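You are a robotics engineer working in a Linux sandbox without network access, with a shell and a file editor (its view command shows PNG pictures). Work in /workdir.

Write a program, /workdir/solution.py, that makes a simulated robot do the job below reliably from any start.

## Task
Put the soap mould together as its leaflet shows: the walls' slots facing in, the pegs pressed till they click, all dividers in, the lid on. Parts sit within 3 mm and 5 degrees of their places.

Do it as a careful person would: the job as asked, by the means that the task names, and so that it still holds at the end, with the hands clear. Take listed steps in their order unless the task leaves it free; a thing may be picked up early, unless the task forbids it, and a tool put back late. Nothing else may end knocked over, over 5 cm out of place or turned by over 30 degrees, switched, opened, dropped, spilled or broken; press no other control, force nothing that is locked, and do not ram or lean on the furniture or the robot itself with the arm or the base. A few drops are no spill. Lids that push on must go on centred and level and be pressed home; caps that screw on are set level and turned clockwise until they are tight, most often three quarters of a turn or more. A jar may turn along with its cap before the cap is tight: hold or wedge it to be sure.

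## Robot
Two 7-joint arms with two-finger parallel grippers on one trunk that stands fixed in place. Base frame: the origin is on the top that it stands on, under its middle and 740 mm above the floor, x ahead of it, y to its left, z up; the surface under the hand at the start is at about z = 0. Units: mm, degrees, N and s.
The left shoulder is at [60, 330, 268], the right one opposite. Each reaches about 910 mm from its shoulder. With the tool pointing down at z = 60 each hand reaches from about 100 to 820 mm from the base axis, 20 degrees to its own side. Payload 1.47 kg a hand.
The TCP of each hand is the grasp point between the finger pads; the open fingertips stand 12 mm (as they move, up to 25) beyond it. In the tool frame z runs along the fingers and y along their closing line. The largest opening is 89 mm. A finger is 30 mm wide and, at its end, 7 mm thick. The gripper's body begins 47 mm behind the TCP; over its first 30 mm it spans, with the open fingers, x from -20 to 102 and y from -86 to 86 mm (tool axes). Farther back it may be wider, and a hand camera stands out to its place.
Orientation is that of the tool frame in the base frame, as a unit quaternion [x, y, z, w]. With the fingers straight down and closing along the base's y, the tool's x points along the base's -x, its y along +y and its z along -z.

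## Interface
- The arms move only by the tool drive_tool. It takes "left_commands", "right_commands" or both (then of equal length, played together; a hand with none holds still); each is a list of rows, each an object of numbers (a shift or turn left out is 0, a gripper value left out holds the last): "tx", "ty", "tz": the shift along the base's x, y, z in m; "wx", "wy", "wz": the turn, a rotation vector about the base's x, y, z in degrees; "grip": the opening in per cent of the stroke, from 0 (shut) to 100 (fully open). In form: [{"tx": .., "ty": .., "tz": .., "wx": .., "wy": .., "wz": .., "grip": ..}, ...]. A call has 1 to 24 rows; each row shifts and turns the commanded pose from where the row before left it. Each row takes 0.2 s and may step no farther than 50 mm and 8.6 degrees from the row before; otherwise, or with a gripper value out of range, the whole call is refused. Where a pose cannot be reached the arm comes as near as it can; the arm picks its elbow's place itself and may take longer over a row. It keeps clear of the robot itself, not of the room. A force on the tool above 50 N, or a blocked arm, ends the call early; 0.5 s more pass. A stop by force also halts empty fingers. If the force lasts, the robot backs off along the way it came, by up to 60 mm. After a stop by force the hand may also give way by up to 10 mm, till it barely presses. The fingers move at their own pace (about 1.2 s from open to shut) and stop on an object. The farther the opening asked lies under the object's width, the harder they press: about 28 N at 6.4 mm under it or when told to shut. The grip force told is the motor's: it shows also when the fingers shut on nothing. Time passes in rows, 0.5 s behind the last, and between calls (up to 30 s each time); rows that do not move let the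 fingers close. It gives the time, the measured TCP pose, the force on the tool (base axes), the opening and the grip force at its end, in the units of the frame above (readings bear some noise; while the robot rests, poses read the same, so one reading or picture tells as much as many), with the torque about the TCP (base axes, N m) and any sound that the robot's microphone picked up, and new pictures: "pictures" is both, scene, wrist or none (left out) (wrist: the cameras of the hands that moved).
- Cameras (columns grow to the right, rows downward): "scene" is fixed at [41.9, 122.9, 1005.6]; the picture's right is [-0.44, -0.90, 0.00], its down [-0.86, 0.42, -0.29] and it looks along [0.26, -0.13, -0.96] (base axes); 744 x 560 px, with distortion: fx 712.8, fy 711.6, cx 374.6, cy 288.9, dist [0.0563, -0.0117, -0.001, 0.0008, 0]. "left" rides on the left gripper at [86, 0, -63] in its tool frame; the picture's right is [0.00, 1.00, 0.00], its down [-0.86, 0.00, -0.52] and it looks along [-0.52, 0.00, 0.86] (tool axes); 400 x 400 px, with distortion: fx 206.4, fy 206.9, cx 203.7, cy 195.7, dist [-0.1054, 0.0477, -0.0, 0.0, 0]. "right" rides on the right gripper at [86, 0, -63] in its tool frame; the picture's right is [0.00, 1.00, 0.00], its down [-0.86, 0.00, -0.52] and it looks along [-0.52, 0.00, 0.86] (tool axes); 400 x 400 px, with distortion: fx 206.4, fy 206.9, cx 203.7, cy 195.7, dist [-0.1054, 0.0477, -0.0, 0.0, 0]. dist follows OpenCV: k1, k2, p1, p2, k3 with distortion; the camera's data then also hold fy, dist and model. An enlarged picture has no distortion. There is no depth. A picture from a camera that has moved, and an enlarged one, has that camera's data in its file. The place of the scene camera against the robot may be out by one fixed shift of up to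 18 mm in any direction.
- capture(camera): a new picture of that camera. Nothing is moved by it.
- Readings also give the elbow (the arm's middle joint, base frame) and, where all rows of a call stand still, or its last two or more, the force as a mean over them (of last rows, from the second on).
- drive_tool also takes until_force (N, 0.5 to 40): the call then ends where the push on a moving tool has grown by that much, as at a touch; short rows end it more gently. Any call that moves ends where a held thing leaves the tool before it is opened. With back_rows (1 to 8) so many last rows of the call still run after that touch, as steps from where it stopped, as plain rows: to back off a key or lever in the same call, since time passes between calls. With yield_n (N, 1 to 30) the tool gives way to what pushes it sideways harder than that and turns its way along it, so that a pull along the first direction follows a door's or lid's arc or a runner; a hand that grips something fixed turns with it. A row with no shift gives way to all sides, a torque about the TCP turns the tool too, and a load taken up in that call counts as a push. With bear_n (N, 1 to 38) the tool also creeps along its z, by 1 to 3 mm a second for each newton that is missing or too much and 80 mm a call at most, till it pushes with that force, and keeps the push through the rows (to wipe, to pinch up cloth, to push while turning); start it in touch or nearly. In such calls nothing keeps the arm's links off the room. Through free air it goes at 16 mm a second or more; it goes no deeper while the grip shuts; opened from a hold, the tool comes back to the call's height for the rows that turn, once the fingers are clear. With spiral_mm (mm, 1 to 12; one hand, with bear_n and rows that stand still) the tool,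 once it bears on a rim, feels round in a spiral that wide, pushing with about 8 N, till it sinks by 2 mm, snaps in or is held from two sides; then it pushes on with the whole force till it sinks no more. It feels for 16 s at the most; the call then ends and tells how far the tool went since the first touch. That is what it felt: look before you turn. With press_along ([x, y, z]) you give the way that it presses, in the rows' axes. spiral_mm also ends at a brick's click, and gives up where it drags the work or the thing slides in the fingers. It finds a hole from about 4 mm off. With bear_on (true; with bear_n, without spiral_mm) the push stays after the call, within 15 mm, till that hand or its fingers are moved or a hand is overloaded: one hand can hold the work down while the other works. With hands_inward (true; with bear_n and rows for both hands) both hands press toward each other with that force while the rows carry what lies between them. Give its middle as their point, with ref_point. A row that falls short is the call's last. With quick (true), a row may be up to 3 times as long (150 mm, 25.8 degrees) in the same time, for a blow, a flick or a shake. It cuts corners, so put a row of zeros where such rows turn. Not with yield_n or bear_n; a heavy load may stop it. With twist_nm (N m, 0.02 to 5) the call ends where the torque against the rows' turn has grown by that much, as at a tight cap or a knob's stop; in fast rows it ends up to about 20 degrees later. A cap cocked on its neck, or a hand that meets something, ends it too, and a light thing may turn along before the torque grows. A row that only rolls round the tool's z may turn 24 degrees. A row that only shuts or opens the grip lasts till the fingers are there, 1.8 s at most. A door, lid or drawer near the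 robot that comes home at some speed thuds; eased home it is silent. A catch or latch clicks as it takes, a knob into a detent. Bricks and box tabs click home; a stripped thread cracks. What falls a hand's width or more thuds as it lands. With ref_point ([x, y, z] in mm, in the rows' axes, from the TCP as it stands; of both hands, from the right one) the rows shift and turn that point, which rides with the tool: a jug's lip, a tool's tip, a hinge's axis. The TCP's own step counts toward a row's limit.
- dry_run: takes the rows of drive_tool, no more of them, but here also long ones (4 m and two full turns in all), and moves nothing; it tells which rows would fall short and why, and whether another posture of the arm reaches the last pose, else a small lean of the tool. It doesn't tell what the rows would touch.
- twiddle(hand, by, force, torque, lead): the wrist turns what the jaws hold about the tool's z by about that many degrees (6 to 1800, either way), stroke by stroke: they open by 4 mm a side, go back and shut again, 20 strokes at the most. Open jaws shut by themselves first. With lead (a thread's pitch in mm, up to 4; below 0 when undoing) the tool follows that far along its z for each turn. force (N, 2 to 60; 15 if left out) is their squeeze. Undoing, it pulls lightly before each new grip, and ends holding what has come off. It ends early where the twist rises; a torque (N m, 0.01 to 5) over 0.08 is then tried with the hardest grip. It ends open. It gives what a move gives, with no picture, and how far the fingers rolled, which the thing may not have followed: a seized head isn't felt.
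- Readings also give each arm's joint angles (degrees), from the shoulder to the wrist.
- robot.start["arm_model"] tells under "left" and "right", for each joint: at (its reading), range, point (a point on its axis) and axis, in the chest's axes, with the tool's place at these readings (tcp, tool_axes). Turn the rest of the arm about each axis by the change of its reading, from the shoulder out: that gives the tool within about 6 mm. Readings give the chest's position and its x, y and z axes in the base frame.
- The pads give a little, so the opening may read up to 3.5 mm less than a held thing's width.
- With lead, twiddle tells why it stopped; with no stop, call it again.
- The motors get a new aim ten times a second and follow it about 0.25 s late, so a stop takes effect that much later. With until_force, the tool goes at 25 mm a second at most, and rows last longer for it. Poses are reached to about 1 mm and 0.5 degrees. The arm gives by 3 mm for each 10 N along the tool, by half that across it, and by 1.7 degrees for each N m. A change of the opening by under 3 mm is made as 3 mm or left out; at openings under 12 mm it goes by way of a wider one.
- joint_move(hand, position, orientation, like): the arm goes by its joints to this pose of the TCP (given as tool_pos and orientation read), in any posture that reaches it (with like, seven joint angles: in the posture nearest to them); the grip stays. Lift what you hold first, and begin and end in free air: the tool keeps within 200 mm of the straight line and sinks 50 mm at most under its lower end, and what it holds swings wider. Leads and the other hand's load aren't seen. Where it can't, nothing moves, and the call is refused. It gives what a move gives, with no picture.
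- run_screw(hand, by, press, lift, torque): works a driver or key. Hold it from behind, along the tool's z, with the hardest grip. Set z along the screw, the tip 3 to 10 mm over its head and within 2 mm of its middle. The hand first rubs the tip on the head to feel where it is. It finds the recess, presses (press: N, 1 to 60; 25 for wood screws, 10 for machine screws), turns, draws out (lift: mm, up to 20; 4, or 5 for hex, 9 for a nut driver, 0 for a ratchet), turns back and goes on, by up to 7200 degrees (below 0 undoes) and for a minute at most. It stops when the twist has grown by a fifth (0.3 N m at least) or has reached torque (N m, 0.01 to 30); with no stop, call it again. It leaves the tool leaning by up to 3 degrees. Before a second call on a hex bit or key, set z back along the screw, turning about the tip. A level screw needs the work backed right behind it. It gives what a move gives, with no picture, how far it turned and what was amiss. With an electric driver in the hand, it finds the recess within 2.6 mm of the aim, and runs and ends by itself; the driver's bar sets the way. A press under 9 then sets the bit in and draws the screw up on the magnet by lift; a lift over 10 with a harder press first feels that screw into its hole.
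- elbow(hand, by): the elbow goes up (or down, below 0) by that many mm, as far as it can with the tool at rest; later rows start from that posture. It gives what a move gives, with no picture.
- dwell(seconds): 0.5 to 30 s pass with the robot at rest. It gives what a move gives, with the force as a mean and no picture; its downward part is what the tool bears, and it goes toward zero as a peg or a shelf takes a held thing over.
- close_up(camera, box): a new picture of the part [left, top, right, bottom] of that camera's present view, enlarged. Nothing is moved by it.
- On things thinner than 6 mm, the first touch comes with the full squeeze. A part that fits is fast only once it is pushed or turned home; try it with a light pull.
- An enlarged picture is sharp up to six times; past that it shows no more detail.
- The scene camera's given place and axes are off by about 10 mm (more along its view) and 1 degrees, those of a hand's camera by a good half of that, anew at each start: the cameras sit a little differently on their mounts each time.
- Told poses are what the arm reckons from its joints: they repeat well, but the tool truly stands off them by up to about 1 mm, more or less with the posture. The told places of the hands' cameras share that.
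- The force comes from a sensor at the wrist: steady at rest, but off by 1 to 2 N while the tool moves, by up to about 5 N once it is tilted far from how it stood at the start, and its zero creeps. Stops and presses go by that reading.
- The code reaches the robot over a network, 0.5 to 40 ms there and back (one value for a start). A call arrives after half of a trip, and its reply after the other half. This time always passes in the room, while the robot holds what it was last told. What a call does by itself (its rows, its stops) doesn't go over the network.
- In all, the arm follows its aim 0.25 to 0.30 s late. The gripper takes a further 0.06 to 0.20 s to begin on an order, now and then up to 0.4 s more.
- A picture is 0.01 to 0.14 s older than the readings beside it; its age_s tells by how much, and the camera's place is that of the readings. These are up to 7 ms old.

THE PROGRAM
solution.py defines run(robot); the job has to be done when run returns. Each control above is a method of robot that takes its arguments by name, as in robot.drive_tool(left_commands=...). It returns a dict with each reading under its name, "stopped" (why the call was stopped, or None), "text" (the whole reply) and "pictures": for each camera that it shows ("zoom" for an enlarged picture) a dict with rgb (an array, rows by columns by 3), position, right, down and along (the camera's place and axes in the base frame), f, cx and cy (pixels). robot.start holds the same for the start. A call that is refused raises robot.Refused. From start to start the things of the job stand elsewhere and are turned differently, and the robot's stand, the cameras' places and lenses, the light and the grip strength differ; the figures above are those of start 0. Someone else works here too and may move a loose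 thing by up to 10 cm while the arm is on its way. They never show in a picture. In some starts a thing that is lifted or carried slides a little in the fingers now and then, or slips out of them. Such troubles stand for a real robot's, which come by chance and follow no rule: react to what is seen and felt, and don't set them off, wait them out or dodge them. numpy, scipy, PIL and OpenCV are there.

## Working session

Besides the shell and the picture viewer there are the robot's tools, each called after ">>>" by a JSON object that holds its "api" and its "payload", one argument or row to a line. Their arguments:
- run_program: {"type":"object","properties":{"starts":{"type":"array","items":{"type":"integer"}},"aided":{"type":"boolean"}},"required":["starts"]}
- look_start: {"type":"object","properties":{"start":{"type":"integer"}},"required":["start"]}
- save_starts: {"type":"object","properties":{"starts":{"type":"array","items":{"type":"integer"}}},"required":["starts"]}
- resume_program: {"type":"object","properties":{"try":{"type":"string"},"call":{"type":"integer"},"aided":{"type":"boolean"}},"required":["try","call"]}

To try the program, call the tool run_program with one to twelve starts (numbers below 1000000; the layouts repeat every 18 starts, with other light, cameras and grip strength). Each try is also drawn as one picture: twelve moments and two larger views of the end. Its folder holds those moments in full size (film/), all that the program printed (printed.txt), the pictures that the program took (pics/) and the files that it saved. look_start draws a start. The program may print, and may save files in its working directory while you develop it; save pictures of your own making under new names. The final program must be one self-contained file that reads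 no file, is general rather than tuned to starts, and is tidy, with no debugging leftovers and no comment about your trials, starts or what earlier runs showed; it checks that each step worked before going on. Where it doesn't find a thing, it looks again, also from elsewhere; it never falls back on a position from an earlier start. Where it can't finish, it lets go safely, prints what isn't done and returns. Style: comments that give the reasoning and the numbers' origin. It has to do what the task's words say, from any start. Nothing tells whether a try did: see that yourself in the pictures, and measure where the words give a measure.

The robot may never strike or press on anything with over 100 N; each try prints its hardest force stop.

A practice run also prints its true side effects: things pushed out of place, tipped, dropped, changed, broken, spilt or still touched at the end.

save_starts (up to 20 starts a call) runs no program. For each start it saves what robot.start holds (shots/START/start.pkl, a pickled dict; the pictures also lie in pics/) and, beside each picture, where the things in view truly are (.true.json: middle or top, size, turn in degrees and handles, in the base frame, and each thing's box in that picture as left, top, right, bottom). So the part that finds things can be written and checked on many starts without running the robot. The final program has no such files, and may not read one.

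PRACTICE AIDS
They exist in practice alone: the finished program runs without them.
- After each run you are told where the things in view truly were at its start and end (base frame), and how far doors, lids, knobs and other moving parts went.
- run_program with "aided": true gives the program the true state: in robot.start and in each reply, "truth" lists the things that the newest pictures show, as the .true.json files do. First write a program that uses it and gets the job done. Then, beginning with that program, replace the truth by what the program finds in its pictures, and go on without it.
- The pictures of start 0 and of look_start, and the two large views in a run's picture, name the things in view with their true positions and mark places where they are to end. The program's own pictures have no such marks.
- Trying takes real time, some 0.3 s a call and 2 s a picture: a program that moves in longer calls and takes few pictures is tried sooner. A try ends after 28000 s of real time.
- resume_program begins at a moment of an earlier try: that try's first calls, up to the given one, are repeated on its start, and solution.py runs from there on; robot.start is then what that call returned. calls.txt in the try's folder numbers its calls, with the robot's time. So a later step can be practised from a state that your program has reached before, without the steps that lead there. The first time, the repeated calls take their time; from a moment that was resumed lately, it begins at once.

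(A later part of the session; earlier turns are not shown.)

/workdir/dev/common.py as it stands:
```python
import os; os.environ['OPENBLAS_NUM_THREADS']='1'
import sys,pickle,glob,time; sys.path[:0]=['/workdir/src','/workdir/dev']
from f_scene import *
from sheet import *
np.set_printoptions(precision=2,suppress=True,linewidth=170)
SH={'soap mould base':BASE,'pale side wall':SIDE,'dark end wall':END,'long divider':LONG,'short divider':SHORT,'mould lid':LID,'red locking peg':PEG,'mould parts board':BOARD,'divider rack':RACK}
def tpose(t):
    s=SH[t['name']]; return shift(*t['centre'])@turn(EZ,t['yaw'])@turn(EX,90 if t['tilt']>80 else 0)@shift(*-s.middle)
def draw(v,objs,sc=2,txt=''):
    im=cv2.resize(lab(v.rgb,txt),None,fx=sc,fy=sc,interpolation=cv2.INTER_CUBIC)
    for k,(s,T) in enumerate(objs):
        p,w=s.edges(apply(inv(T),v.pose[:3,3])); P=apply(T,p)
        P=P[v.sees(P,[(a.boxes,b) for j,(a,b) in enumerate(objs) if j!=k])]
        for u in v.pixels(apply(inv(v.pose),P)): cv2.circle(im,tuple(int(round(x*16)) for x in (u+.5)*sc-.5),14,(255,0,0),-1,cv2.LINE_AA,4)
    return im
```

```bash
cd /workdir && cat src/d_kin.py src/e_arm.py
```

```text
from a_geom import *
# ---------------------------------------------------------------------------
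# Arm kinematics, used to choose among grips and postures before anything moves.
# ---------------------------------------------------------------------------

SWEEP_STEPS = np.array([3, 3, 4, 3, 6, 5, 10])  # turn of each joint that moves the hand some 25 mm


class Kinematics:
    def __init__(self, model, chest):
        self.zero = np.array(model["at"])
        spare = np.array([5, 3, 5, 0.5, 5, 3, 6])  # degrees kept free for the small moves
        self.low, self.high = np.array(model["range"]).T + [spare, -spare]
        self.pivots = apply(chest, model["point"])
        self.axes = unit(np.array(model["axis"]) @ chest[:3, :3].T)
        self.tool = chest @ frame(*model["tool_axes"], model["tcp"])
        self.shoulder = self.pivots[0]

    def forward(self, joints):
        """The tool's pose, and each joint's pivot and axis."""
        chain, pivots, axes = np.eye(4), [], []
        for pivot, axis, angle in zip(self.pivots, self.axes, joints - self.zero):
            pivots.append(apply(chain, pivot))
            axes.append(chain[:3, :3] @ axis)
            link = turn(axis, angle)
            link[:3, 3] = pivot - link[:3, :3] @ pivot
            chain = chain @ link
        return chain @ self.tool, np.array(pivots), np.array(axes)

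    def posture(self, goal):
        """Joint angles that reach the goal, or None. The elbow points up; only close to the
        arm's column, where it cannot bend far enough, it swings out to one side."""
        wrist = goal[:3, 3] - 250 * goal[:3, 2] - self.shoulder
        heading = np.degrees(np.arctan2(wrist[1], wrist[0])) * np.sign(self.axes[0, 2])
        for roll in (0.0, 60.0, -60.0):
            joints = np.array([heading, -30.0, roll, 130.0, 0.0, 80.0, 0.0])
            tool, _, axes = self.forward(joints)
            joints[6] = between(tool, goal)[1] @ axes[6]
            joints = self.follow(joints, goal)
            if joints is None or ((joints > self.low) & (joints < self.high)).all():
                return joints
        return None

    def follow(self, joints, goal):
        """From these angles to the goal by damped least squares; the upper arm's roll stays."""
        for _ in range(30):
            tool, pivots, axes = self.forward(joints)
            by, spin = between(tool, goal)
            if length(by) < 0.5 and length(spin) < 0.2:
                middle = (self.low + self.high) / 2
                return (joints - middle + 180) % 360 - 180 + middle
            # One degree counts as 4 mm.
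            jacobian = np.vstack([np.radians(np.cross(axes, tool[:3, 3] - pivots)).T, 4 * axes.T])
            jacobian[:, 2] = 0
            step = jacobian.T @ np.linalg.solve(jacobian @ jacobian.T + 0.05 * np.eye(6),
                                                np.r_[by, 4 * spin])
            joints = joints + step * min(1.0, 20 / np.abs(step).max())
        return None
from c_vision import *
from d_kin import *
# ---------------------------------------------------------------------------
# One arm with its gripper and camera.
# ---------------------------------------------------------------------------


class Trouble(Exception):
    """A step did not work out; the caller looks again and retries."""


class Arm:
    def __init__(self, robot, side, readings):
        self.robot, self.side, self.readings = robot, side, readings
        self.sign = 1 if side == "left" else -1
        chest = frame(*readings["chest axes"], readings["chest position"])
        self.model = Kinematics(readings["arm_model"][side], chest)
        self.mount = np.eye(4)  # the camera's true pose in its told frame
        self.lens = View(readings["pictures"][side], self.mount)
        self.aim = self.pose  # the commanded pose, from which drive_tool's rows go on
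        self.load = None      # the held part, with its pose in the tool frame
        self.width = 0.0      # its width between the fingers
        self.reply = {}

    def read(self, name):
        return np.array(self.readings[f"{self.side}_{name}"], float)

    @property
    def pose(self):
        axes = Rotation.from_quat(self.read("orientation")).as_matrix()
        return frame(*axes.T, self.read("tool_pos"))

    @property
    def opening(self):
        return float(self.read("opening"))

    @property
    def held(self):
        """The held part, with its pose in the base frame."""
        return self.load and Thing(self.load.shape, self.pose @ self.load.pose)

    def outward(self, point):
        """The direction from the shoulder to the point, as an angle."""
        x, y, _ = point - self.model.shoulder
        return float(np.degrees(np.arctan2(y, x)))

    def call(self, control, **arguments):
        self.reply = getattr(self.robot, control)(**arguments)
        self.readings.update(self.reply)
        return self.reply["stopped"]

    def rows(self, goals, stride, swing=8.0):
        """Rows that lead from the aim through the goals in straight lines."""
        rows = []
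        for start, end in zip([self.aim] + goals, goals):
            by, spin = between(start, end)
            count = int(np.ceil(max(length(by) / stride, length(spin) / swing, 1.0) - 1e-6))
            values = (np.r_[by / 1000, spin] / count).tolist()
            rows += [dict(zip(("tx", "ty", "tz", "wx", "wy", "wz"), values))] * count
        return rows

    def drive(self, *goals, stride=30.0, **options):
        """Go through the goals at `stride` mm a row. Returns why the move stopped, or None."""
        rows = self.rows(list(goals), stride)
        for first in range(0, len(rows), 24):
            commands = {f"{self.side}_commands": rows[first:first + 24]}
            stopped = self.call("drive_tool", **commands, **options)
            if stopped:
                self.aim = self.pose
                return stopped
        self.aim = goals[-1]
        return None

    def move(self, goal, stride=30.0):
        """Go through free air."""
        stopped = self.drive(goal, stride=stride)
        if stopped or apart(self.pose, goal)[0] > 6:
            self.aim = self.pose
            raise Trouble(f"the {self.side} hand did not get through: {stopped}")

    def move_exactly(self, goal):
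        """Go a short way, allowing for how far the tool now stands off its aim."""
        self.move(goal, stride=8.0)

    def feel(self, goal, stride=2.0):
        """Go slowly until the goal or a touch. The sensor errs by up to 2 N while moving."""
        return self.drive(goal, stride=stride, until_force=3.5)

    def bear(self, force, rows=5, **options):
        """Press down with this force."""
        self.call("drive_tool", **{f"{self.side}_commands": [{"tz": 0.0}] * rows}, bear_n=force,
                  press_along=[0, 0, -1], **options)
        self.aim = self.pose

    def can_drive(self, *goals):
        reply = self.robot.dry_run(**{f"{self.side}_commands": self.rows(list(goals), 25.0)})
        return "fall short" not in reply["text"]

    def jump(self, goal, joints):
        """Go to the pose by the joints, in the posture nearest to these angles; free air only."""
        try:
            stopped = self.call("joint_move", hand=self.side, position=goal[:3, 3].tolist(),
                                orientation=Rotation.from_matrix(goal[:3, :3]).as_quat().tolist(),
                                like=joints.tolist())
        except self.robot.Refused as refusal:
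            raise Trouble(f"the {self.side} arm cannot get there: {refusal}") from None
        self.aim = self.pose if stopped else goal
        if stopped:
            raise Trouble(f"the {self.side} arm stopped on its way: {stopped}")

    def grip(self, opening):
        if abs(opening - self.opening) > 1:
            row = {"grip": float(np.clip(100 * opening / STROKE, 0, 100))}
            self.call("drive_tool", **{f"{self.side}_commands": [row]})

    def let_go(self, opening):
        self.grip(opening)
        self.load = None

    def picture(self, window):
        """The window (left, top, right, bottom) of the camera's view, enlarged."""
        reply = self.robot.close_up(camera=self.side, box=[int(v) for v in window])
        return View(reply["pictures"]["zoom"], self.mount, [(finger_boxes(self.opening), self.pose)])

    def cover(self, points, grain):
        """Enlarged pictures, of about `grain` mm a pixel, of those points that are in view."""
        local = apply(inv(self.pose @ CAMERA @ self.mount), points)
        pixels = self.lens.pixels(local)
        seen = self.lens.shows(pixels) & (local[:, 2] > 20)
        if not seen.any():
            return []
        pixels, width = pixels[seen], self.lens.size.min()
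        scale = self.lens.focal[0] / np.median(local[seen, 2])
        side = np.clip(grain * scale, 1 / 6, 1) * width
        low = np.maximum(pixels.min(0) - 0.1 * side, 0)
        span = np.minimum(pixels.max(0) + 0.1 * side, self.lens.size) - low
        pitch = span / np.ceil(span / side)
        cells = np.unique(np.floor((pixels - low) / pitch), axis=0)
        corners = np.clip(low + (cells + 0.5) * pitch - side / 2, 0, self.lens.size - side)
        return [self.picture([*corner, *(corner + side)]) for corner in corners]


def viewpoint(eye, target, yaw):
    """The tool pose that puts the camera at `eye` and the target in the middle of what the
    fingers leave free (12 degrees off the tool's axis). The camera stands out toward `yaw`."""
    sight = unit(np.subtract(target, eye, dtype=float))
    sideways = unit(np.cross(sight, turn(EZ, yaw)[:3, 0]))
    gaze = frame(np.cross(sideways, sight), sideways, sight, eye)
    return gaze @ turn(EY, 12) @ shift(*-CAMERA[:3, 3])
```

```bash
cd /workdir && cat src/f_scene.py src/g_plan.py
```

```text
from c2_search import *
# ---------------------------------------------------------------------------
# What is known to be on the table.
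# ---------------------------------------------------------------------------

AREA = ((40, -700), (760, 700))  # the part of the table that the arms reach well
SURE = 0.55                      # support from which a fit is taken for the real thing
ROUGH = (4, 4, 4, 5, 3, 2)       # slack of a guess from the area search
ROUGH_PEG = (4, 4, 4, 0.1, 10, 12)
ROUGH_LEVEL = (4, 4, 1, 0.2, 0.2, 1.5)  # the same for a thing that stands flat on the table


def best_of(fits):
    return max(fits, key=lambda fit: fit.evidence)


def levelled(pose):
    return shift(*pose[:2, 3]) @ turn(EZ, yaw_of(pose))


def fit_part(shape, pose, views, solids, slack):
    """A side wall's outline is the same from both faces, so it is tried with its slots on either."""
    fit = Fit(shape, pose, views, solids, slack)
    if shape is not SIDE:
        return fit
    return best_of([fit, Fit(shape, fit.pose @ turn(EZ, 180), views, solids, slack, search=False)])


def find_leaflet(views):
    """The leaflet faces the robot. Being white, it is bluer just inside its rim than outside."""
    rim = LEAFLET.points[LEAFLET.points[:, 1] == 0][::7]
    inward = -12 * np.trunc((rim - LEAFLET.middle) / (LEAFLET.high - LEAFLET.middle)) * (1, 0, 1)
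    places = np.array([(x, y, 0) for x in range(400, 820, 12) for y in range(-450, 460, 12)])
    best = (-np.inf, None)
    for yaw in range(-122, -57, 4):
        rest = turn(EZ, yaw) @ resting(LEAFLET, turn(EX, LEAFLET_LEAN), 0)
        score = np.zeros(len(places))
        for view in views:
            blue, shown = [], True
            for points in (rim + inward, rim - inward):
                points = (places[:, None] + apply(rest, points)).reshape(-1, 3)
                pixels = view.pixels(apply(inv(view.pose), points))
                shown = shown & view.shows(pixels)
                columns, rows = np.clip(pixels, 0, view.size - 1).astype(int).T
                blue.append(view.rgb[rows, columns, 2].astype(int))
            score += (np.clip(blue[0] - blue[1], -40, 40) * shown).reshape(len(places), -1).sum(1)
        if score.max() > best[0]:
            best = (score.max(), moved(rest, places[score.argmax()]))
    return Fit(LEAFLET, best[1], views, [], (8, 8, 1, 1, 0.2, 3))


class Scene:
    def __init__(self):
        self.mould = None  # the base with all that is built on it
        self.built = []    # (kind, number of its seat)
        self.stands = []   # rack, parts board and leaflet
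        self.loose = []

    def things(self, *without):
        known = [TABLE, POSTS, self.mould, *self.stands, *self.loose]
        return [thing for thing in known if thing and thing not in without]

    def solids(self, *without):
        return [thing.solid for thing in self.things(TABLE, *without)]

    def free_seats(self, kind):
        return [k for k in range(len(kind.seats)) if (kind, k) not in self.built]

    def set_built(self, built):
        self.built, self.mould.shape = built, BASE
        for kind, k in built:
            self.mould.shape = self.mould.shape.joined(kind.shape, kind.seats[k])

    def sight_mould(self, volume, views):
        """The mould's best fit anywhere in the volume. Its two ends look alike as long as what
        is built on it is symmetric; then they keep their names."""
        shape = self.mould.shape if self.mould else BASE
        fit = best_of(Fit(shape, pose, views, [], (4, 4, 6, 1, 1, 1.5))
                      for _, pose in volume.guesses(shape, np.eye(4), 4))
        if not self.mould or fit.pose[:3, 0] @ self.mould.pose[:3, 0] > 0:
            return fit
        turned = Fit(shape, fit.pose @ turn(EZ, 180), views, [], ROUGH_LEVEL, search=False)
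        return turned if turned.support > fit.support - 0.03 else fit

    def recognise(self, views, overviews):
        """Find everything anew, in enlarged and in wide pictures of the whole area."""
        volume = EdgeVolume(views, AREA, red=False)
        mould = self.sight_mould(volume, views)
        if mould.support > SURE:
            self.mould.pose = levelled(mould.pose)
        self.stands, self.loose = [find_leaflet(overviews)], []
        for shape in (RACK, BOARD):
            self.stands.append(best_of(
                Fit(shape, pose @ turn(EZ, angle), views, self.solids(), ROUGH_LEVEL)
                for _, pose in volume.guesses(shape, np.eye(4), 1) for angle in (0, 180)))
        self.find_parts([kind for kind in KINDS if not kind.shape.red], volume, views)
        self.find_parts([kind for kind in KINDS if kind.shape.red],
                        EdgeVolume(views, AREA, red=True), views)

    def guesses(self, kind, volume):
        """Poses worth fitting, the likeliest first."""
        ranked = [sorted((guess for floor in (0, TRAY_TOP) for guess in
                          volume.guesses(kind.shape, resting(kind.shape, attitude, floor), 30)),
                         key=lambda guess: -guess[0]) for attitude in kind.attitudes]
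        poses = [pose for rank in zip(*ranked) for _, pose in rank]
        if kind.shape is PEG:
            poses[:0] = [stand.pose @ shift(x, y, HOLDER_TOP - PEG_SHOULDER)
                         for stand in self.stands if stand.shape is BOARD for x, y in HOLDER_HOLES]
        return poses

    def taken(self, shape, pose):
        """Whether a part there would be inside something known; 3 mm allow for a poor height."""
        core = apply(pose, shape.core) + 3 * EZ
        return any((thing.distance(core) < 0).mean() > 0.15 for thing in self.things())

    def find_parts(self, kinds, volume, views):
        """Accept the best fit of all, drop the fits that overlap it, and so on."""
        wanted = {kind: len(self.free_seats(kind)) for kind in kinds if self.free_seats(kind)}
        queues = {kind: self.guesses(kind, volume) for kind in wanted}
        fits = {kind: [] for kind in wanted}
        while any(wanted.values()):
            for kind, count in wanted.items():
                shape = kind.shape
                fits[kind] = [fit for fit in fits[kind] if count and not self.taken(shape, fit.pose)]
                while count and queues[kind] and len(fits[kind]) < (count + 3) * len(kind.attitudes):
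                    pose = queues[kind].pop(0)
                    if not self.taken(shape, pose):
                        fit = fit_part(shape, pose, views, self.solids(),
                                       ROUGH_PEG if shape is PEG else ROUGH)
                        fits[kind] += [] if self.taken(shape, fit.pose) else [fit]
            good = [(fit, kind) for kind in wanted for fit in fits[kind] if fit.support > SURE]
            if not good:
                break
            fit, kind = max(good, key=lambda pair: pair[0].evidence)
            self.loose.append(fit)
            fits[kind].remove(fit)
            wanted[kind] -= 1
from e_arm import *
from f_scene import *
# ---------------------------------------------------------------------------
# Planning: which hand takes a part how, and along which way. Nothing moves here.
# Costs are rough marks of awkwardness; one mark is a lean of 15 degrees.
# ---------------------------------------------------------------------------

HOVER = 65.0         # the fingers stand this far off for the last look at a part
CARRY = WALL_TOP + 26  # height of a carried part's underside
PASSING, LAYING_DOWN = 2.0, 6.0  # costs of passing a part to the other hand, and of a detour


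def lean_of(tool):
    return 180.0 - tilt_of(tool)


def raised(pose, height):
    return moved(pose, EZ * max(height - pose[2, 3], 0))


def finger_room(tool, width, things):
    """The opening with most room on both sides of the fingers, and that room. The fingertips
    may come close to what lies under them, so the tool is tried 3 mm short of its place."""
    rooms = [(min(gap, clearance(gripper_boxes(width + 2 * gap), tool @ shift(z=-3), things, 8.0)),
              width + 2 * gap) for gap in (7.0, 4.5, 3.0)]
    most = max(rooms)[0]
    return next(pair for pair in rooms if pair[0] > most - 0.3)


def crampedness(room):
    return 1.5 * max(4.5 - room, 0) if room > 0.8 else np.inf


class Pick:
    """A way to take a part: `load` is the part's pose in the tool frame, `twin` the turn of
    the part that the grip refers to, and `sequel` is "seat", "pass" or "lay down"."""

    def __init__(self, arm, thing, twin, grip, opening, sequel, cost):
        self.arm, self.thing, self.twin, self.grip = arm, thing, twin, grip
        self.opening, self.sequel, self.cost = opening, sequel, cost

    @property
    def tool(self):
        return self.thing.pose @ self.twin @ self.grip.pose


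class Planner:
    def __init__(self, scene, arms):
        self.scene, self.arms = scene, arms
        self.hand = Shape(gripper_boxes(30.0), step=12.0)
        self.failed = []  # (arm, tool pose) of the grips that did not work

    def other(self, arm):
        return self.arms[arm is self.arms[0]]

    def strain(self, arm, *poses):
        """The cost of reaching these poses: far out, or with the elbow back or aside, is worse."""
        postures = [arm.model.posture(pose) for pose in poses]
        if any(joints is None for joints in postures):
            return np.inf
        reach = length((poses[0][:3, 3] - arm.model.shoulder)[:2])
        _, lift, roll, *_, wrist = postures[0]
        return (max(-lift - 55, 0) / 15 + abs(roll) / 60 + abs(wrist) / 300
                + reach / 1000 + max(reach - 550, 0) / 60)

    def room(self, arm, tool, things):
        """How clear the hand and what it holds would be of the things."""
        room = clearance(gripper_boxes(arm.opening), tool, things)
        if arm.load:
            room = clearance(arm.load.shape.boxes, tool @ arm.load.pose, things, max(room, 0))
        return room

    def route(self, arm, goal):
        """A pose to rise to, and the (pose, joints) to go through by the joints from there.

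        The lowest clear way is taken. Where a long part would swing into something, the wrist
        makes its whole turn at one place along the way."""
        other = self.other(arm)
        things = self.scene.things() + [Thing(self.hand, other.pose)] + [other.held] * bool(other.load)
        best = (4.0, None)
        for height in (0, 120, 160, 220, 300):
            start, end = raised(arm.aim, height), raised(goal, height)
            first, last = arm.model.follow(arm.read("joint angles"), start), arm.model.posture(end)
            if first is None or last is None:
                continue
            for share in (None, 0.5, 1.0, 0.0):
                stops = [] if share is None else [np.r_[(first + share * (last - first))[:6], wrist]
                                                  for wrist in (first[6], last[6])]
                room = 30.0
                for a, b in zip([first] + stops, stops + [last]):
                    for joints in np.linspace(a, b, int(np.abs((b - a) / SWEEP_STEPS).max()) + 2):
                        if room > best[0]:
                            room = min(room, self.room(arm, arm.model.forward(joints)[0], things))
                if room > best[0]:
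                    way = [(arm.model.forward(joints)[0], joints) for joints in stops]
                    best = (room, (start, way + [(end, last)]))
                if best[0] > 18:
                    return best[1]
        if not best[1]:
            raise Trouble(f"the {arm.side} hand has no clear way")
        return best[1]

    def lookout(self, arm, eyes, target, yaws):
        """A clear tool pose for looking at the target from the first of the eyes that allows one."""
        for eye in eyes:
            poses = [viewpoint(eye, target, arm.outward(target) + yaw) for yaw in yaws]
            for pose in sorted(poses, key=lambda tool: max(lean_of(tool), 28)):
                if self.strain(arm, pose) < 1.6 and self.room(arm, pose, self.scene.things()) > 25:
                    return pose
        return None

    def seating(self, arm, kind, load, width):
        """The cost, number and pose (in the base's frame) of the best seat for a part held so."""
        options = []
        for number in self.scene.free_seats(kind):
            for twin in kind.twins[::max(len(kind.twins) // 4, 1)]:
                seat = kind.seats[number] @ twin
                tool = self.scene.mould.pose @ seat @ inv(load)
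                cost = crampedness(finger_room(tool, width, self.scene.things())[0])
                if kind.shape is PEG:  # the camera should see the hole, not the wall before it
                    cost += 4 * ((seat @ inv(load))[0, 0] * seat[0, 3] < -50)
                if cost < np.inf:
                    cost += self.strain(arm, tool, moved(tool, EZ * (CARRY - seat[2, 3])))
                options.append((cost, number, seat))
        return min(options, key=lambda option: option[0])

    def passing(self, giver, kind, load, width):
        """The cost, the part's pose in the air and the other hand's grip (its twin and itself)
        for passing on a part held so. The two hands lean toward each other."""
        taker, giving = self.other(giver), inv(load)
        hand = [Thing(Shape(gripper_boxes(width), step=6.0), giving)]
        options = []
        for twin, grip in itertools.product(kind.twins[::max(len(kind.twins) // 4, 1)], kind.grips):
            if grip.from_top and lean_of(grip.pose) < 1:
                taking = twin @ grip.pose
                room = clearance(finger_boxes(grip.width + 14), taking, hand, 8.0)
                if room > 2.5 and clearance(HAND_BODY, taking, hand, 8.0) > 5:
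                    parallel = abs(taking[:3, 1] @ giving[:3, 1])  # crossed grips square it up
                    options.append((grip.cost + parallel + (8 - room) / 8, twin, grip))
        places = sorted(((x, y, 150) for x in (330, 400) for y in range(-240, 241, 80)),
                        key=lambda place: abs(place[1] - 200 * giver.sign) / 10
                        - min(self.scene.mould.distance([np.multiply(place, (1, 1, 0))])[0], 90))
        for cost, twin, grip in sorted(options, key=lambda option: option[0])[:6]:
            taking = twin @ grip.pose
            up, across = (unit(-giving[:3, 2] - taking[:3, 2]),
                          unit(taking[:3, 2] - giving[:3, 2]) * giver.sign)
            attitude = inv(frame(np.cross(across, up), across, up, kind.shape.middle))
            for place, yaw in itertools.product(places[:6], (0, -30, 30)):
                pose = shift(*place) @ turn(EZ, yaw) @ attitude
                tools = [pose @ giving, pose @ taking]
                if (min(clearance(gripper_boxes(60), tool, self.scene.things()) for tool in tools) > 20
                        and clearance(kind.shape.boxes, pose, self.scene.things()) > 20
                        and all(self.strain(arm, tool, tool @ shift(z=-100)) < np.inf
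                                for arm, tool in zip((giver, taker), tools))):
                    return cost, pose, twin, grip
        return np.inf, None, None, None

    def laying_down(self, arm, kind):
        """The tool pose that lays the held part on the table, in the open and in easy reach."""
        held, things = arm.held, self.scene.things(TABLE)
        axes = level_axes(kind.shape, held.pose)
        attitude = inv(axes) @ held.pose
        attitude[:3, 3] = 0
        if kind.shape is PEG and attitude[0, 2] > 0:  # tip outward, as the camera will be
            attitude = turn(EZ, 180) @ attitude
        spots = np.array([(x, y, 10.0) for x in range(160, 600, 20) for y in range(-500, 501, 20)])
        space = np.min([thing.distance(spots) for thing in things], axis=0)
        outward = (spots - arm.model.shoulder)[:, :2]
        cost = (np.abs(np.hypot(*outward.T) - 330) / 5 + np.linalg.norm(spots - held.middle, axis=1) / 20
                - np.minimum(space, length(kind.shape.high - kind.shape.low) / 2 + 35))
        for k in np.argsort(cost)[:40]:
            for yaw in (0, -45, 45, -90, 90):
                heading = arm.outward(spots[k]) + yaw
                pose = shift(*spots[k, :2]) @ turn(EZ, heading) @ resting(kind.shape, attitude, 0)
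                tool = pose @ inv(arm.load.pose)
                if self.room(arm, tool, things) > 15 and self.strain(arm, tool, moved(tool, 90 * EZ)) < 3:
                    return tool
        raise Trouble("there is no free place on the table")

    def pick(self, kind, things):
        """The best way to take one of these parts, or None."""
        options = []
        for thing, twin, grip in itertools.product(things, kind.twins, kind.grips):
            lean = lean_of(thing.pose @ twin @ grip.pose)
            if lean < 48:
                options.append((grip.cost + lean / 15 + PASSING * (not grip.from_top), thing, twin, grip))

        @functools.cache
        def sequel(arm, grip):
            plan = self.seating if grip.from_top else self.passing
            cost = plan(arm, kind, inv(grip.pose), grip.width)[0]
            return (LAYING_DOWN, "lay down") if cost == np.inf else (
                cost / 4, "seat" if grip.from_top else "pass")

        best, bound = None, 25.0
        for cost, thing, twin, grip in sorted(options, key=lambda option: option[0]):
            if cost >= bound:
                break
            tool = thing.pose @ twin @ grip.pose
            room, opening = finger_room(tool, grip.width, self.scene.things(thing))
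            for arm in self.arms:
                total = cost + crampedness(room) + sum(
                    3 for who, pose in self.failed if who is arm and max(apart(pose, tool)) < 8)
                if total < bound:
                    total += self.strain(arm, tool, tool @ shift(z=-HOVER), moved(tool, CARRY * EZ))
                if total < bound and total + sequel(arm, grip)[0] < bound:
                    bound = total + sequel(arm, grip)[0]
                    best = Pick(arm, thing, twin, grip, opening, sequel(arm, grip)[1], bound)
        return best
```

```bash
cd /workdir && cat src/h_job.py dev/harness.py dev/entry.py dev/dbg.py
```

```text
from g_plan import *
# ---------------------------------------------------------------------------
# The job.
# ---------------------------------------------------------------------------

# Camera places for looking over the left half of the table, as (eye, target, the way the camera
# stands out); the right half mirrors them. A second survey uses the second pair, and so on.
STATIONS = ((((480, 500, 440), (380, 330, 0), 50), ((230, 170, 440), (350, 260, 0), 180)),
            (((250, 560, 440), (350, 380, 0), 130), ((430, 110, 440), (390, 250, 0), -110)))
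# Slack of a part between the fingers (tool axes): it can only slide and turn on the pads.
SNUG, SLID = (1.5, 0.6, 1.0, 0.3, 1.0, 0.3), (6, 0.6, 5, 0.3, 6, 0.3)


def note(*words):
    print(*words, flush=True)


def grid(xs, ys, z=20):
    return np.array([(x, y, z) for x in np.linspace(*xs, 13) for y in np.linspace(*ys, 13)])


class Job:
    def __init__(self, robot):
        readings = dict(robot.start)
        self.arms = [Arm(robot, side, readings) for side in ("left", "right")]
        self.scene = Scene()
        self.planner = Planner(self.scene, self.arms)
        self.surveys = 0

    # --- moving about ---

    def go(self, arm, goal):
        start, way = self.planner.route(arm, goal)
        if start[2, 3] > arm.aim[2, 3] + 1:
            arm.move(start)
        for pose, joints in way:
            arm.jump(pose, joints)
        if arm.aim[2, 3] > goal[2, 3] + 0.1:
            arm.move(goal)

    def park(self, arm):
        """Out to its own side, where it leaves the whole table to the other arm."""
        aside = shift(190, 580 * arm.sign, 320) @ turn(EZ, 40 * arm.sign) @ DOWN
        if apart(arm.aim, aside)[0] > 5:
            self.go(arm, aside)

    def travel(self, arm, goal):
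        self.park(self.planner.other(arm))
        self.go(arm, goal)

    # --- looking ---

    def look_from(self, arm, eyes, points, grain, yaws=(0, -60, 60, -120, 120)):
        pose = self.planner.lookout(arm, eyes, points.mean(0), yaws)
        if pose is None:
            return []
        self.travel(arm, pose)
        return arm.cover(points, grain)

    def find_base(self):
        for arm, eye in itertools.product(self.arms, ((300, 60, 480), (380, -100, 520))):
            views = self.look_from(arm, [eye], grid((100, 560), (-220, 320)), 0.9)
            fit = self.scene.sight_mould(EdgeVolume(views, AREA, red=False), views)
            if fit.support > 0.62:
                self.scene.mould = Thing(BASE, levelled(fit.pose))
                return
        raise Trouble("the mould's base is not to be seen")

    def calibrate_camera(self, arm):
        """Look at the base from both sides, and with the wrist turned both ways."""
        mould, sightings = self.scene.mould, []
        above = shift(*mould.middle[:2], 250) @ turn(EZ, arm.outward(mould.middle))
        for aside, yaw in ((130, 0), (-20, 120), (20, -120), (-130, 0)):
            poses = (above @ shift(-back, aside) @ turn(EZ, yaw) @ DOWN for back in (40, 90, 140))
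            self.travel(arm, min(poses, key=lambda pose: max(self.planner.strain(arm, pose), 2)))
            views = arm.cover(mould.points, 1.0)
            around = mould.middle[:2] + [[-40], [40]]
            fit = self.scene.sight_mould(EdgeVolume(views, around, red=False), views)
            sightings += [(view, fit.pose) for view in views]
        mount, pose, misfit = calibrate(sightings, mould.pose)
        note("calib", arm.side, mount[:3, 3], rotvec(mount), pose[:2, 3], yaw_of(pose), misfit)
        if misfit > 2.0:
            raise Trouble("the pictures of the base do not agree")
        arm.mount[:], mould.pose = mount, pose

    def survey(self):
        """Look over the whole table and find everything on it."""
        views, overviews = [], []
        for arm in self.arms:
            arm.grip(STROKE)
            mirror = np.array([1, arm.sign, 1])
            for eye, target, yaw in STATIONS[self.surveys % len(STATIONS)]:
                self.travel(arm, viewpoint(eye * mirror, target * mirror, yaw * arm.sign))
                views += arm.cover(grid((100, 660), (20, 620)) * mirror, 0.8)
                overviews.append(arm.picture([0, 0, *arm.lens.size]))
        self.surveys += 1
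        self.scene.recognise(views, overviews)

    def look_around(self, thing):
        """Close pictures of a thing from both of its sides, from where most of it shows."""
        arm = min(self.arms, key=lambda arm: abs(length(thing.middle - arm.model.shoulder) - 480)
                  + length(thing.middle - arm.pose[:3, 3]) / 4)
        arm.grip(STROKE)
        axes, views = level_axes(thing.shape, thing.pose), []
        points, solids = thing.points[::5], self.scene.solids(thing)

        def hidden(eye):
            hits = [ray_hits(apply(inv(pose), points), apply(inv(pose), eye), boxes, -1.0)
                    for boxes, pose in solids]
            return round(3 * np.any(hits, axis=0).mean())

        for side in BOTH:
            eyes = [apply(axes @ turn(EZ, side * angle), (out, 0, 230))
                    for out in (110, 50) for angle in (90, 55, 125, 15, 165)]
            views += (self.look_from(arm, sorted(eyes, key=hidden), thing.points, 0.35)
                      or self.look_from(self.planner.other(arm), eyes, thing.points, 0.35))
        return views

    def inspect(self, thing):
        """Measure a loose part, and with it the tray it lies on or by."""
        views = self.look_around(thing)
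        fit = fit_part(thing.shape, thing.pose, views, self.scene.solids(thing),
                       ROUGH_PEG if thing.shape is PEG else ROUGH)
        note("  inspect", round(fit.support, 2), fit.middle, fit.middle - thing.middle, round(tilt_of(fit.pose), 1))
        if fit.support < SURE:
            raise Trouble("it is not where it was")
        thing.pose = fit.pose

    def see_load(self, arm, views):
        """Measure how the part sits between the fingers."""
        held, pads = arm.held, arm.pose @ shift(z=15)
        snug = Fit(held.shape, held.pose, views, [], SNUG, pads)
        slid = Fit(held.shape, held.pose, views, [], SLID, pads)
        fit = slid if slid.support > snug.support + 0.02 else snug
        note("  load", round(snug.support, 2), round(slid.support, 2), round(fit.amount), *between(arm.load.pose, inv(arm.pose) @ fit.pose))
        if fit.support < 0.4:
            raise Trouble("it does not sit in the fingers as it should")
        arm.load.pose = inv(arm.pose) @ fit.pose

    def see_mould(self, views, solids, slack):
        """The mould's pose as these pictures show it. It is not levelled: the camera's own small
        errors then cancel against those of a part in the same pictures."""
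        mould = self.scene.mould
        fit = Fit(mould.shape, mould.pose, views, self.scene.solids(mould) + solids,
                  (slack, slack, 0.7, 0.2, 0.2, slack / 2))
        note("  mould", round(fit.support, 2), round(fit.amount), *between(mould.pose, fit.pose))
        if fit.support < 0.5:
            raise Trouble("the mould is not where it was")
        mould.pose = levelled(fit.pose)
        return fit.pose

    # --- taking hold ---

    def close_on(self, arm, shape, grip, planned):
        """Shut the fingers on a part that was to be taken with the tool at `planned`."""
        arm.grip(max(grip.width - 10, 0))
        note("  grip", arm.opening, grip.width, arm.read("ft_force"))
        if not grip.width - 4.5 < arm.opening < grip.width + 2:
            raise Trouble("the fingers did not close on it")
        x, _, z = apply(inv(arm.pose), planned[:3, 3])
        arm.load, arm.width = Thing(shape, shift(x, 0, z) @ inv(grip.pose)), grip.width

    def take(self, pick):
        arm, thing = pick.arm, pick.thing
        self.planner.failed.append((arm, pick.tool))
        arm.grip(pick.opening)
        self.travel(arm, pick.tool @ shift(z=-HOVER))
        fit = Fit(thing.shape, thing.pose, arm.cover(thing.points, 0.3), self.scene.solids(thing),
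                  (3, 3, 0.4, 0.3, 0.3, 2))
        note("  hover", round(fit.support, 2), *between(thing.pose, fit.pose))
        if fit.support < 0.45:
            raise Trouble("it is not where it was")
        thing.pose = fit.pose
        if not arm.can_drive(pick.tool, moved(pick.tool, CARRY * EZ)):
            raise Trouble("the arm cannot reach it that way")
        arm.drive(pick.tool @ shift(z=-40))
        arm.feel(pick.tool @ shift(z=-6), stride=5.0) or arm.feel(pick.tool)
        note("  down", *between(pick.tool, arm.pose), arm.reply["stopped"])
        if apart(arm.pose, pick.tool)[0] > 3.5:
            raise Trouble("the fingers met something on their way")
        self.close_on(arm, thing.shape, pick.grip, pick.tool)
        self.scene.loose.remove(thing)
        arm.move(moved(arm.aim, 25 * EZ), stride=8.0)
        arm.move(moved(arm.aim, (CARRY - arm.held.points[:, 2].min()) * EZ), stride=20.0)
        self.see_load(arm, arm.cover(arm.held.points, 0.3))
        self.planner.failed.pop()

    def pass_over(self, giver, kind):
        """Hand a part that was taken lying to the other hand, which takes it from its top."""
        taker = self.planner.other(giver)
        cost, pose, twin, grip = self.planner.passing(giver, kind, giver.load.pose, giver.width)
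        if cost == np.inf:
            raise Trouble("the other hand has no room to take it over")
        taker.grip(grip.width + 14)
        self.travel(giver, pose @ inv(giver.load.pose))
        self.go(taker, pose @ twin @ grip.pose @ shift(z=-100))
        taker.move(pose @ twin @ grip.pose @ shift(z=-45))
        views = taker.cover(giver.held.points, 0.25)
        for view in views:
            view.blockers.append((gripper_boxes(giver.width), giver.pose))
        self.see_load(giver, views + giver.cover(giver.held.points, 0.25))
        # The two arms disagree by a millimetre or two, so the taker's own picture decides.
        fit = Fit(kind.shape, giver.held.pose, views, [], (1.5, 1.5, 1.5, 0.3, 0.3, 0.3))
        note("  pass", round(fit.support, 2), *between(giver.held.pose, fit.pose))
        tool = fit.pose @ twin @ grip.pose
        taker.move(tool @ shift(z=-35))
        taker.feel(tool, stride=4.0)
        note("  in", *between(tool, taker.pose), taker.reply["stopped"])
        if apart(taker.pose, tool)[0] > 3.5:
            raise Trouble("the other hand did not get to it")
        self.close_on(taker, kind.shape, grip, tool)
        giver.let_go(giver.width + 14)
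        giver.move(giver.aim @ shift(z=-80), stride=15.0)
        return taker

    def lay_down(self, arm, kind):
        tool = self.planner.laying_down(arm, kind)
        self.travel(arm, moved(tool, 25 * EZ))
        arm.feel(moved(tool, -6 * EZ))
        self.scene.loose.append(arm.held)
        arm.let_go(arm.width + 14)
        arm.move(arm.aim @ shift(z=-HOVER))

    def fetch(self, kind):
        """Get a part of this kind into a hand, held from its top. Returns the arm."""
        for _ in range(3):
            things = [thing for thing in self.scene.loose if thing.shape is kind.shape]
            if not things:
                raise Trouble("it is not to be seen")
            first = self.planner.pick(kind, things)
            thing = first.thing if first else things[self.surveys % len(things)]
            self.inspect(thing)
            pick = self.planner.pick(kind, [thing])
            if not pick:
                raise Trouble("the fingers have no room to take it")
            note("  pick", pick.arm.side, pick.sequel, round(pick.cost, 1), "lean", round(lean_of(pick.tool)), pick.opening, pick.grip.pose[:3, 3])
            self.take(pick)
            if pick.sequel == "lay down":
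                self.lay_down(pick.arm, kind)
            else:
                return self.pass_over(pick.arm, kind) if pick.sequel == "pass" else pick.arm
        raise Trouble("it cannot be taken by its top")

    # --- building ---

    def lower(self, arm, kind, goal):
        """Lower the held part into its guides, feeling for them where it sets down on a rim."""
        for spiral in (1.5, 2.5, 4.0, 4.0):
            arm.feel(moved(arm.aim, (goal[2, 3] - 3 - arm.aim[2, 3]) * EZ))
            note("  lower", *between(goal, arm.pose), arm.read("ft_force"), arm.reply["stopped"])
            if arm.pose[2, 3] < goal[2, 3] + (12 if kind.shape is PEG else 2.0):
                return
            arm.bear(6.0, spiral_mm=spiral)
            note("  spiral", *between(goal, arm.pose), arm.reply["text"][:300])
        raise Trouble("it does not go in")

    def seat(self, arm, kind):
        cost, number, seat = self.planner.seating(arm, kind, arm.load.pose, arm.width)
        if cost == np.inf:
            raise Trouble("it cannot be seated as it is held")
        goal = self.scene.mould.pose @ seat @ inv(arm.load.pose)
        self.travel(arm, moved(goal, (CARRY - seat[2, 3]) * EZ))
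        for slack, height in ((5.0, 12), (1.5, 4)):
            views = arm.cover(np.vstack([self.scene.mould.points, arm.held.points]), 0.3)
            self.see_load(arm, views)
            goal = self.see_mould(views, [arm.held.solid], slack) @ seat @ inv(arm.load.pose)
            arm.move_exactly(moved(goal, (kind.entry + height) * EZ))
        self.lower(arm, kind, goal)
        if kind.shape is PEG:
            arm.bear(25.0)
            note("  press", *between(goal, arm.pose), arm.reply["text"][:300])
        arm.let_go(finger_room(arm.pose, arm.width, self.scene.things())[1])
        arm.move(arm.aim @ shift(z=-HOVER), stride=15.0)
        self.check_seat(kind, number, seat)

    def check_seat(self, kind, number, seat):
        thing = Thing(kind.shape, self.scene.mould.pose @ seat)
        views = self.look_around(thing)
        thing.pose = self.see_mould(views, [thing.solid], 3.0) @ seat
        fit = fit_part(kind.shape, thing.pose, views, self.scene.solids(), (2, 2, 3, 2, 2, 1))
        note("  check", round(fit.support, 2), *between(thing.pose, fit.pose))
        distance, angle = apart(thing.pose, fit.pose)
        if fit.support < 0.45 or distance > 2.5 or angle > 4:
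            raise Trouble("it does not sit in its place")
        self.scene.set_built(self.scene.built + [(kind, number)])

    def run(self):
        self.find_base()
        for arm in self.arms:
            self.calibrate_camera(arm)
        self.survey()
        for kind in KINDS:
            while self.scene.free_seats(kind):
                note(kind.name)
                self.seat(self.fetch(kind), kind)
        for arm in self.arms:
            self.park(arm)


def run(robot):
    Job(robot).run()
"""Development entry: runs src/h_job with logging of every call and pickles of the recent views."""
import os; os.environ['OPENBLAS_NUM_THREADS']='1'
import sys,pickle,time,traceback,collections,copy
import h_job
from h_job import *
cv2.setNumThreads(1)
np.set_printoptions(precision=2,suppress=True,linewidth=200)
ALL=[BASE,RACK,BOARD,LEAFLET,SIDE,END,PEG,LONG,SHORT,LID]; NAMES='base rack board leaflet side end peg long short lid'.split()
class Rec:
    def __init__(s,r,log): s.r=r; s.Refused=r.Refused; s.start=r.start; s.n=0; s.log=log; s.truth=None; s.t=0
    def __getattr__(s,n):
        def f(**k):
            s.n+=1
            o=getattr(s.r,n)(**k); s.t=o.get('time',s.t)
            if o.get('truth'): s.truth=o['truth']
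            if n not in('close_up',): s.log.write(f"#{s.n} {n} {[(a,b) for a,b in k.items() if 'comm' not in a and a not in('like','orientation','position')]} {o['text']!r}\n"); s.log.flush()
            return o
        return f
def state(job):
    sc=job.scene
    return dict(mould=sc.mould.pose,built=[(KINDS.index(k),n) for k,n in sc.built],stands=[(ALL.index(t.shape),t.pose) for t in sc.stands],loose=[(ALL.index(t.shape),t.pose) for t in sc.loose],
        arms=[(a.mount.copy(),a.aim,a.load and (ALL.index(a.load.shape),a.load.pose),a.width) for a in job.arms])
def restore(job,S):
    sc=job.scene; sc.mould=Thing(BASE,S['mould']); sc.set_built([(KINDS[k],n) for k,n in S['built']])
    sc.stands=[Thing(ALL[k],p) for k,p in S['stands']]; sc.loose=[Thing(ALL[k],p) for k,p in S['loose']]
    for a,(m,aim,ld,w) in zip(job.arms,S['arms']): a.mount[:]=m; a.aim=aim; a.load=ld and Thing(ALL[ld[0]],ld[1]); a.width=w
def make(robot,resume=None):
    rec=Rec(robot,open('replies.txt','w')); out=open('log.txt','w'); states={}
    if resume:
        first=pickle.load(open(f'/workdir/runs/{resume[0]}/first.pkl','rb')); rec.start={**first,**{k:v for k,v in robot.dwell(seconds=0.5).items() if k!='pictures'}}; rec.n=resume[1]+1
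    pickle.dump(dict(rec.start),open('first.pkl','wb'))
    job=Job(rec); job.rec=rec
    if resume:
        S=pickle.load(open(f'/workdir/runs/{resume[0]}/states.pkl','rb')); restore(job,S[max(k for k in S if k<=resume[1])])
    def note(*w):
        print(f'#{rec.n} {rec.t:.0f}s',*[round(x,2) if isinstance(x,float) else x for x in w],file=out,flush=True)
        if job.scene.mould: states[rec.n]=state(job); pickle.dump(states,open('states.pkl','wb'))
    h_job.note=note; job.note=note
    os.makedirs('views',exist_ok=True); cover=Arm.cover
    def cov(arm,p,g):
        vs=cover(arm,p,g); keep=[]
        for v in vs:
            c=copy.copy(v); c.rgb=cv2.imencode('.jpg',v.rgb,[1,95,cv2.IMWRITE_JPEG_SAMPLING_FACTOR,cv2.IMWRITE_JPEG_SAMPLING_FACTOR_444])[1]; keep.append(c)
        pickle.dump(keep,open(f'views/{rec.n}.pkl','wb')); return vs
    Arm.cover=cov
    rc=Scene.recognise
    def recog(sc,v,*a,**k):
        t=time.time(); rc(sc,v,*a,**k); note('survey',len(v),round(time.time()-t),' '.join(f"{NAMES[ALL.index(x.shape)]}{x.support:.2f}({x.middle[0]:.0f},{x.middle[1]:.0f},{x.middle[2]:.0f})" for x in sc.stands+sc.loose))
    Scene.recognise=recog
    return job
def guarded(job,f):
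    t=time.time()
    try: f()
    except Exception: job.note(traceback.format_exc()); print(traceback.format_exc()[-500:])
    print('real',round(time.time()-t),'cpu',round(time.process_time()))
import sys; sys.path[:0]=['/workdir/dev','/workdir/src']
import harness
def run(robot):
    job=harness.make(robot); harness.guarded(job,job.run)
from common import *
import harness; from harness import *
def rundir(r): return sorted(glob.glob(f'/workdir/runs/{r}*'))[-1]
def views(r,a,b=None):
    out=[]
    for n in sorted(int(os.path.basename(f)[:-4]) for f in glob.glob(rundir(r)+'/views/*.pkl')):
        if a<=n<=(b or a):
            for v in pickle.load(open(f'{rundir(r)}/views/{n}.pkl','rb')): v.rgb=cv2.imdecode(v.rgb,1); v.fields={}; v.n=n; out.append(v)
    return out
class Fake:
    Refused=Exception
    def __init__(s,st): s.start=st
def jobat(r,n):
    import re,ast
    st=pickle.load(open(rundir(r)+'/first.pkl','rb'))
    for l in open(rundir(r)+'/replies.txt'):
        if int(l.split()[0][1:])>n: break
        for k,v in re.findall(r"((?:left|right)_(?:tool_pos|orientation|opening|joint angles)): (\[[^\]]*\]|[-\d.]+)",l): st[k]=ast.literal_eval(v)
    job=Job(Fake(st)); S=pickle.load(open(rundir(r)+'/states.pkl','rb')); restore(job,S[max(k for k in S if k<=n)]); return job
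def show(vs,things,cols=3,sc=1.5,path='/workdir/dev/a.png'):
    sheet([draw(v,[(t.shape,t.pose) for t in things if t],sc,v.n) for v in vs],cols,path)
```

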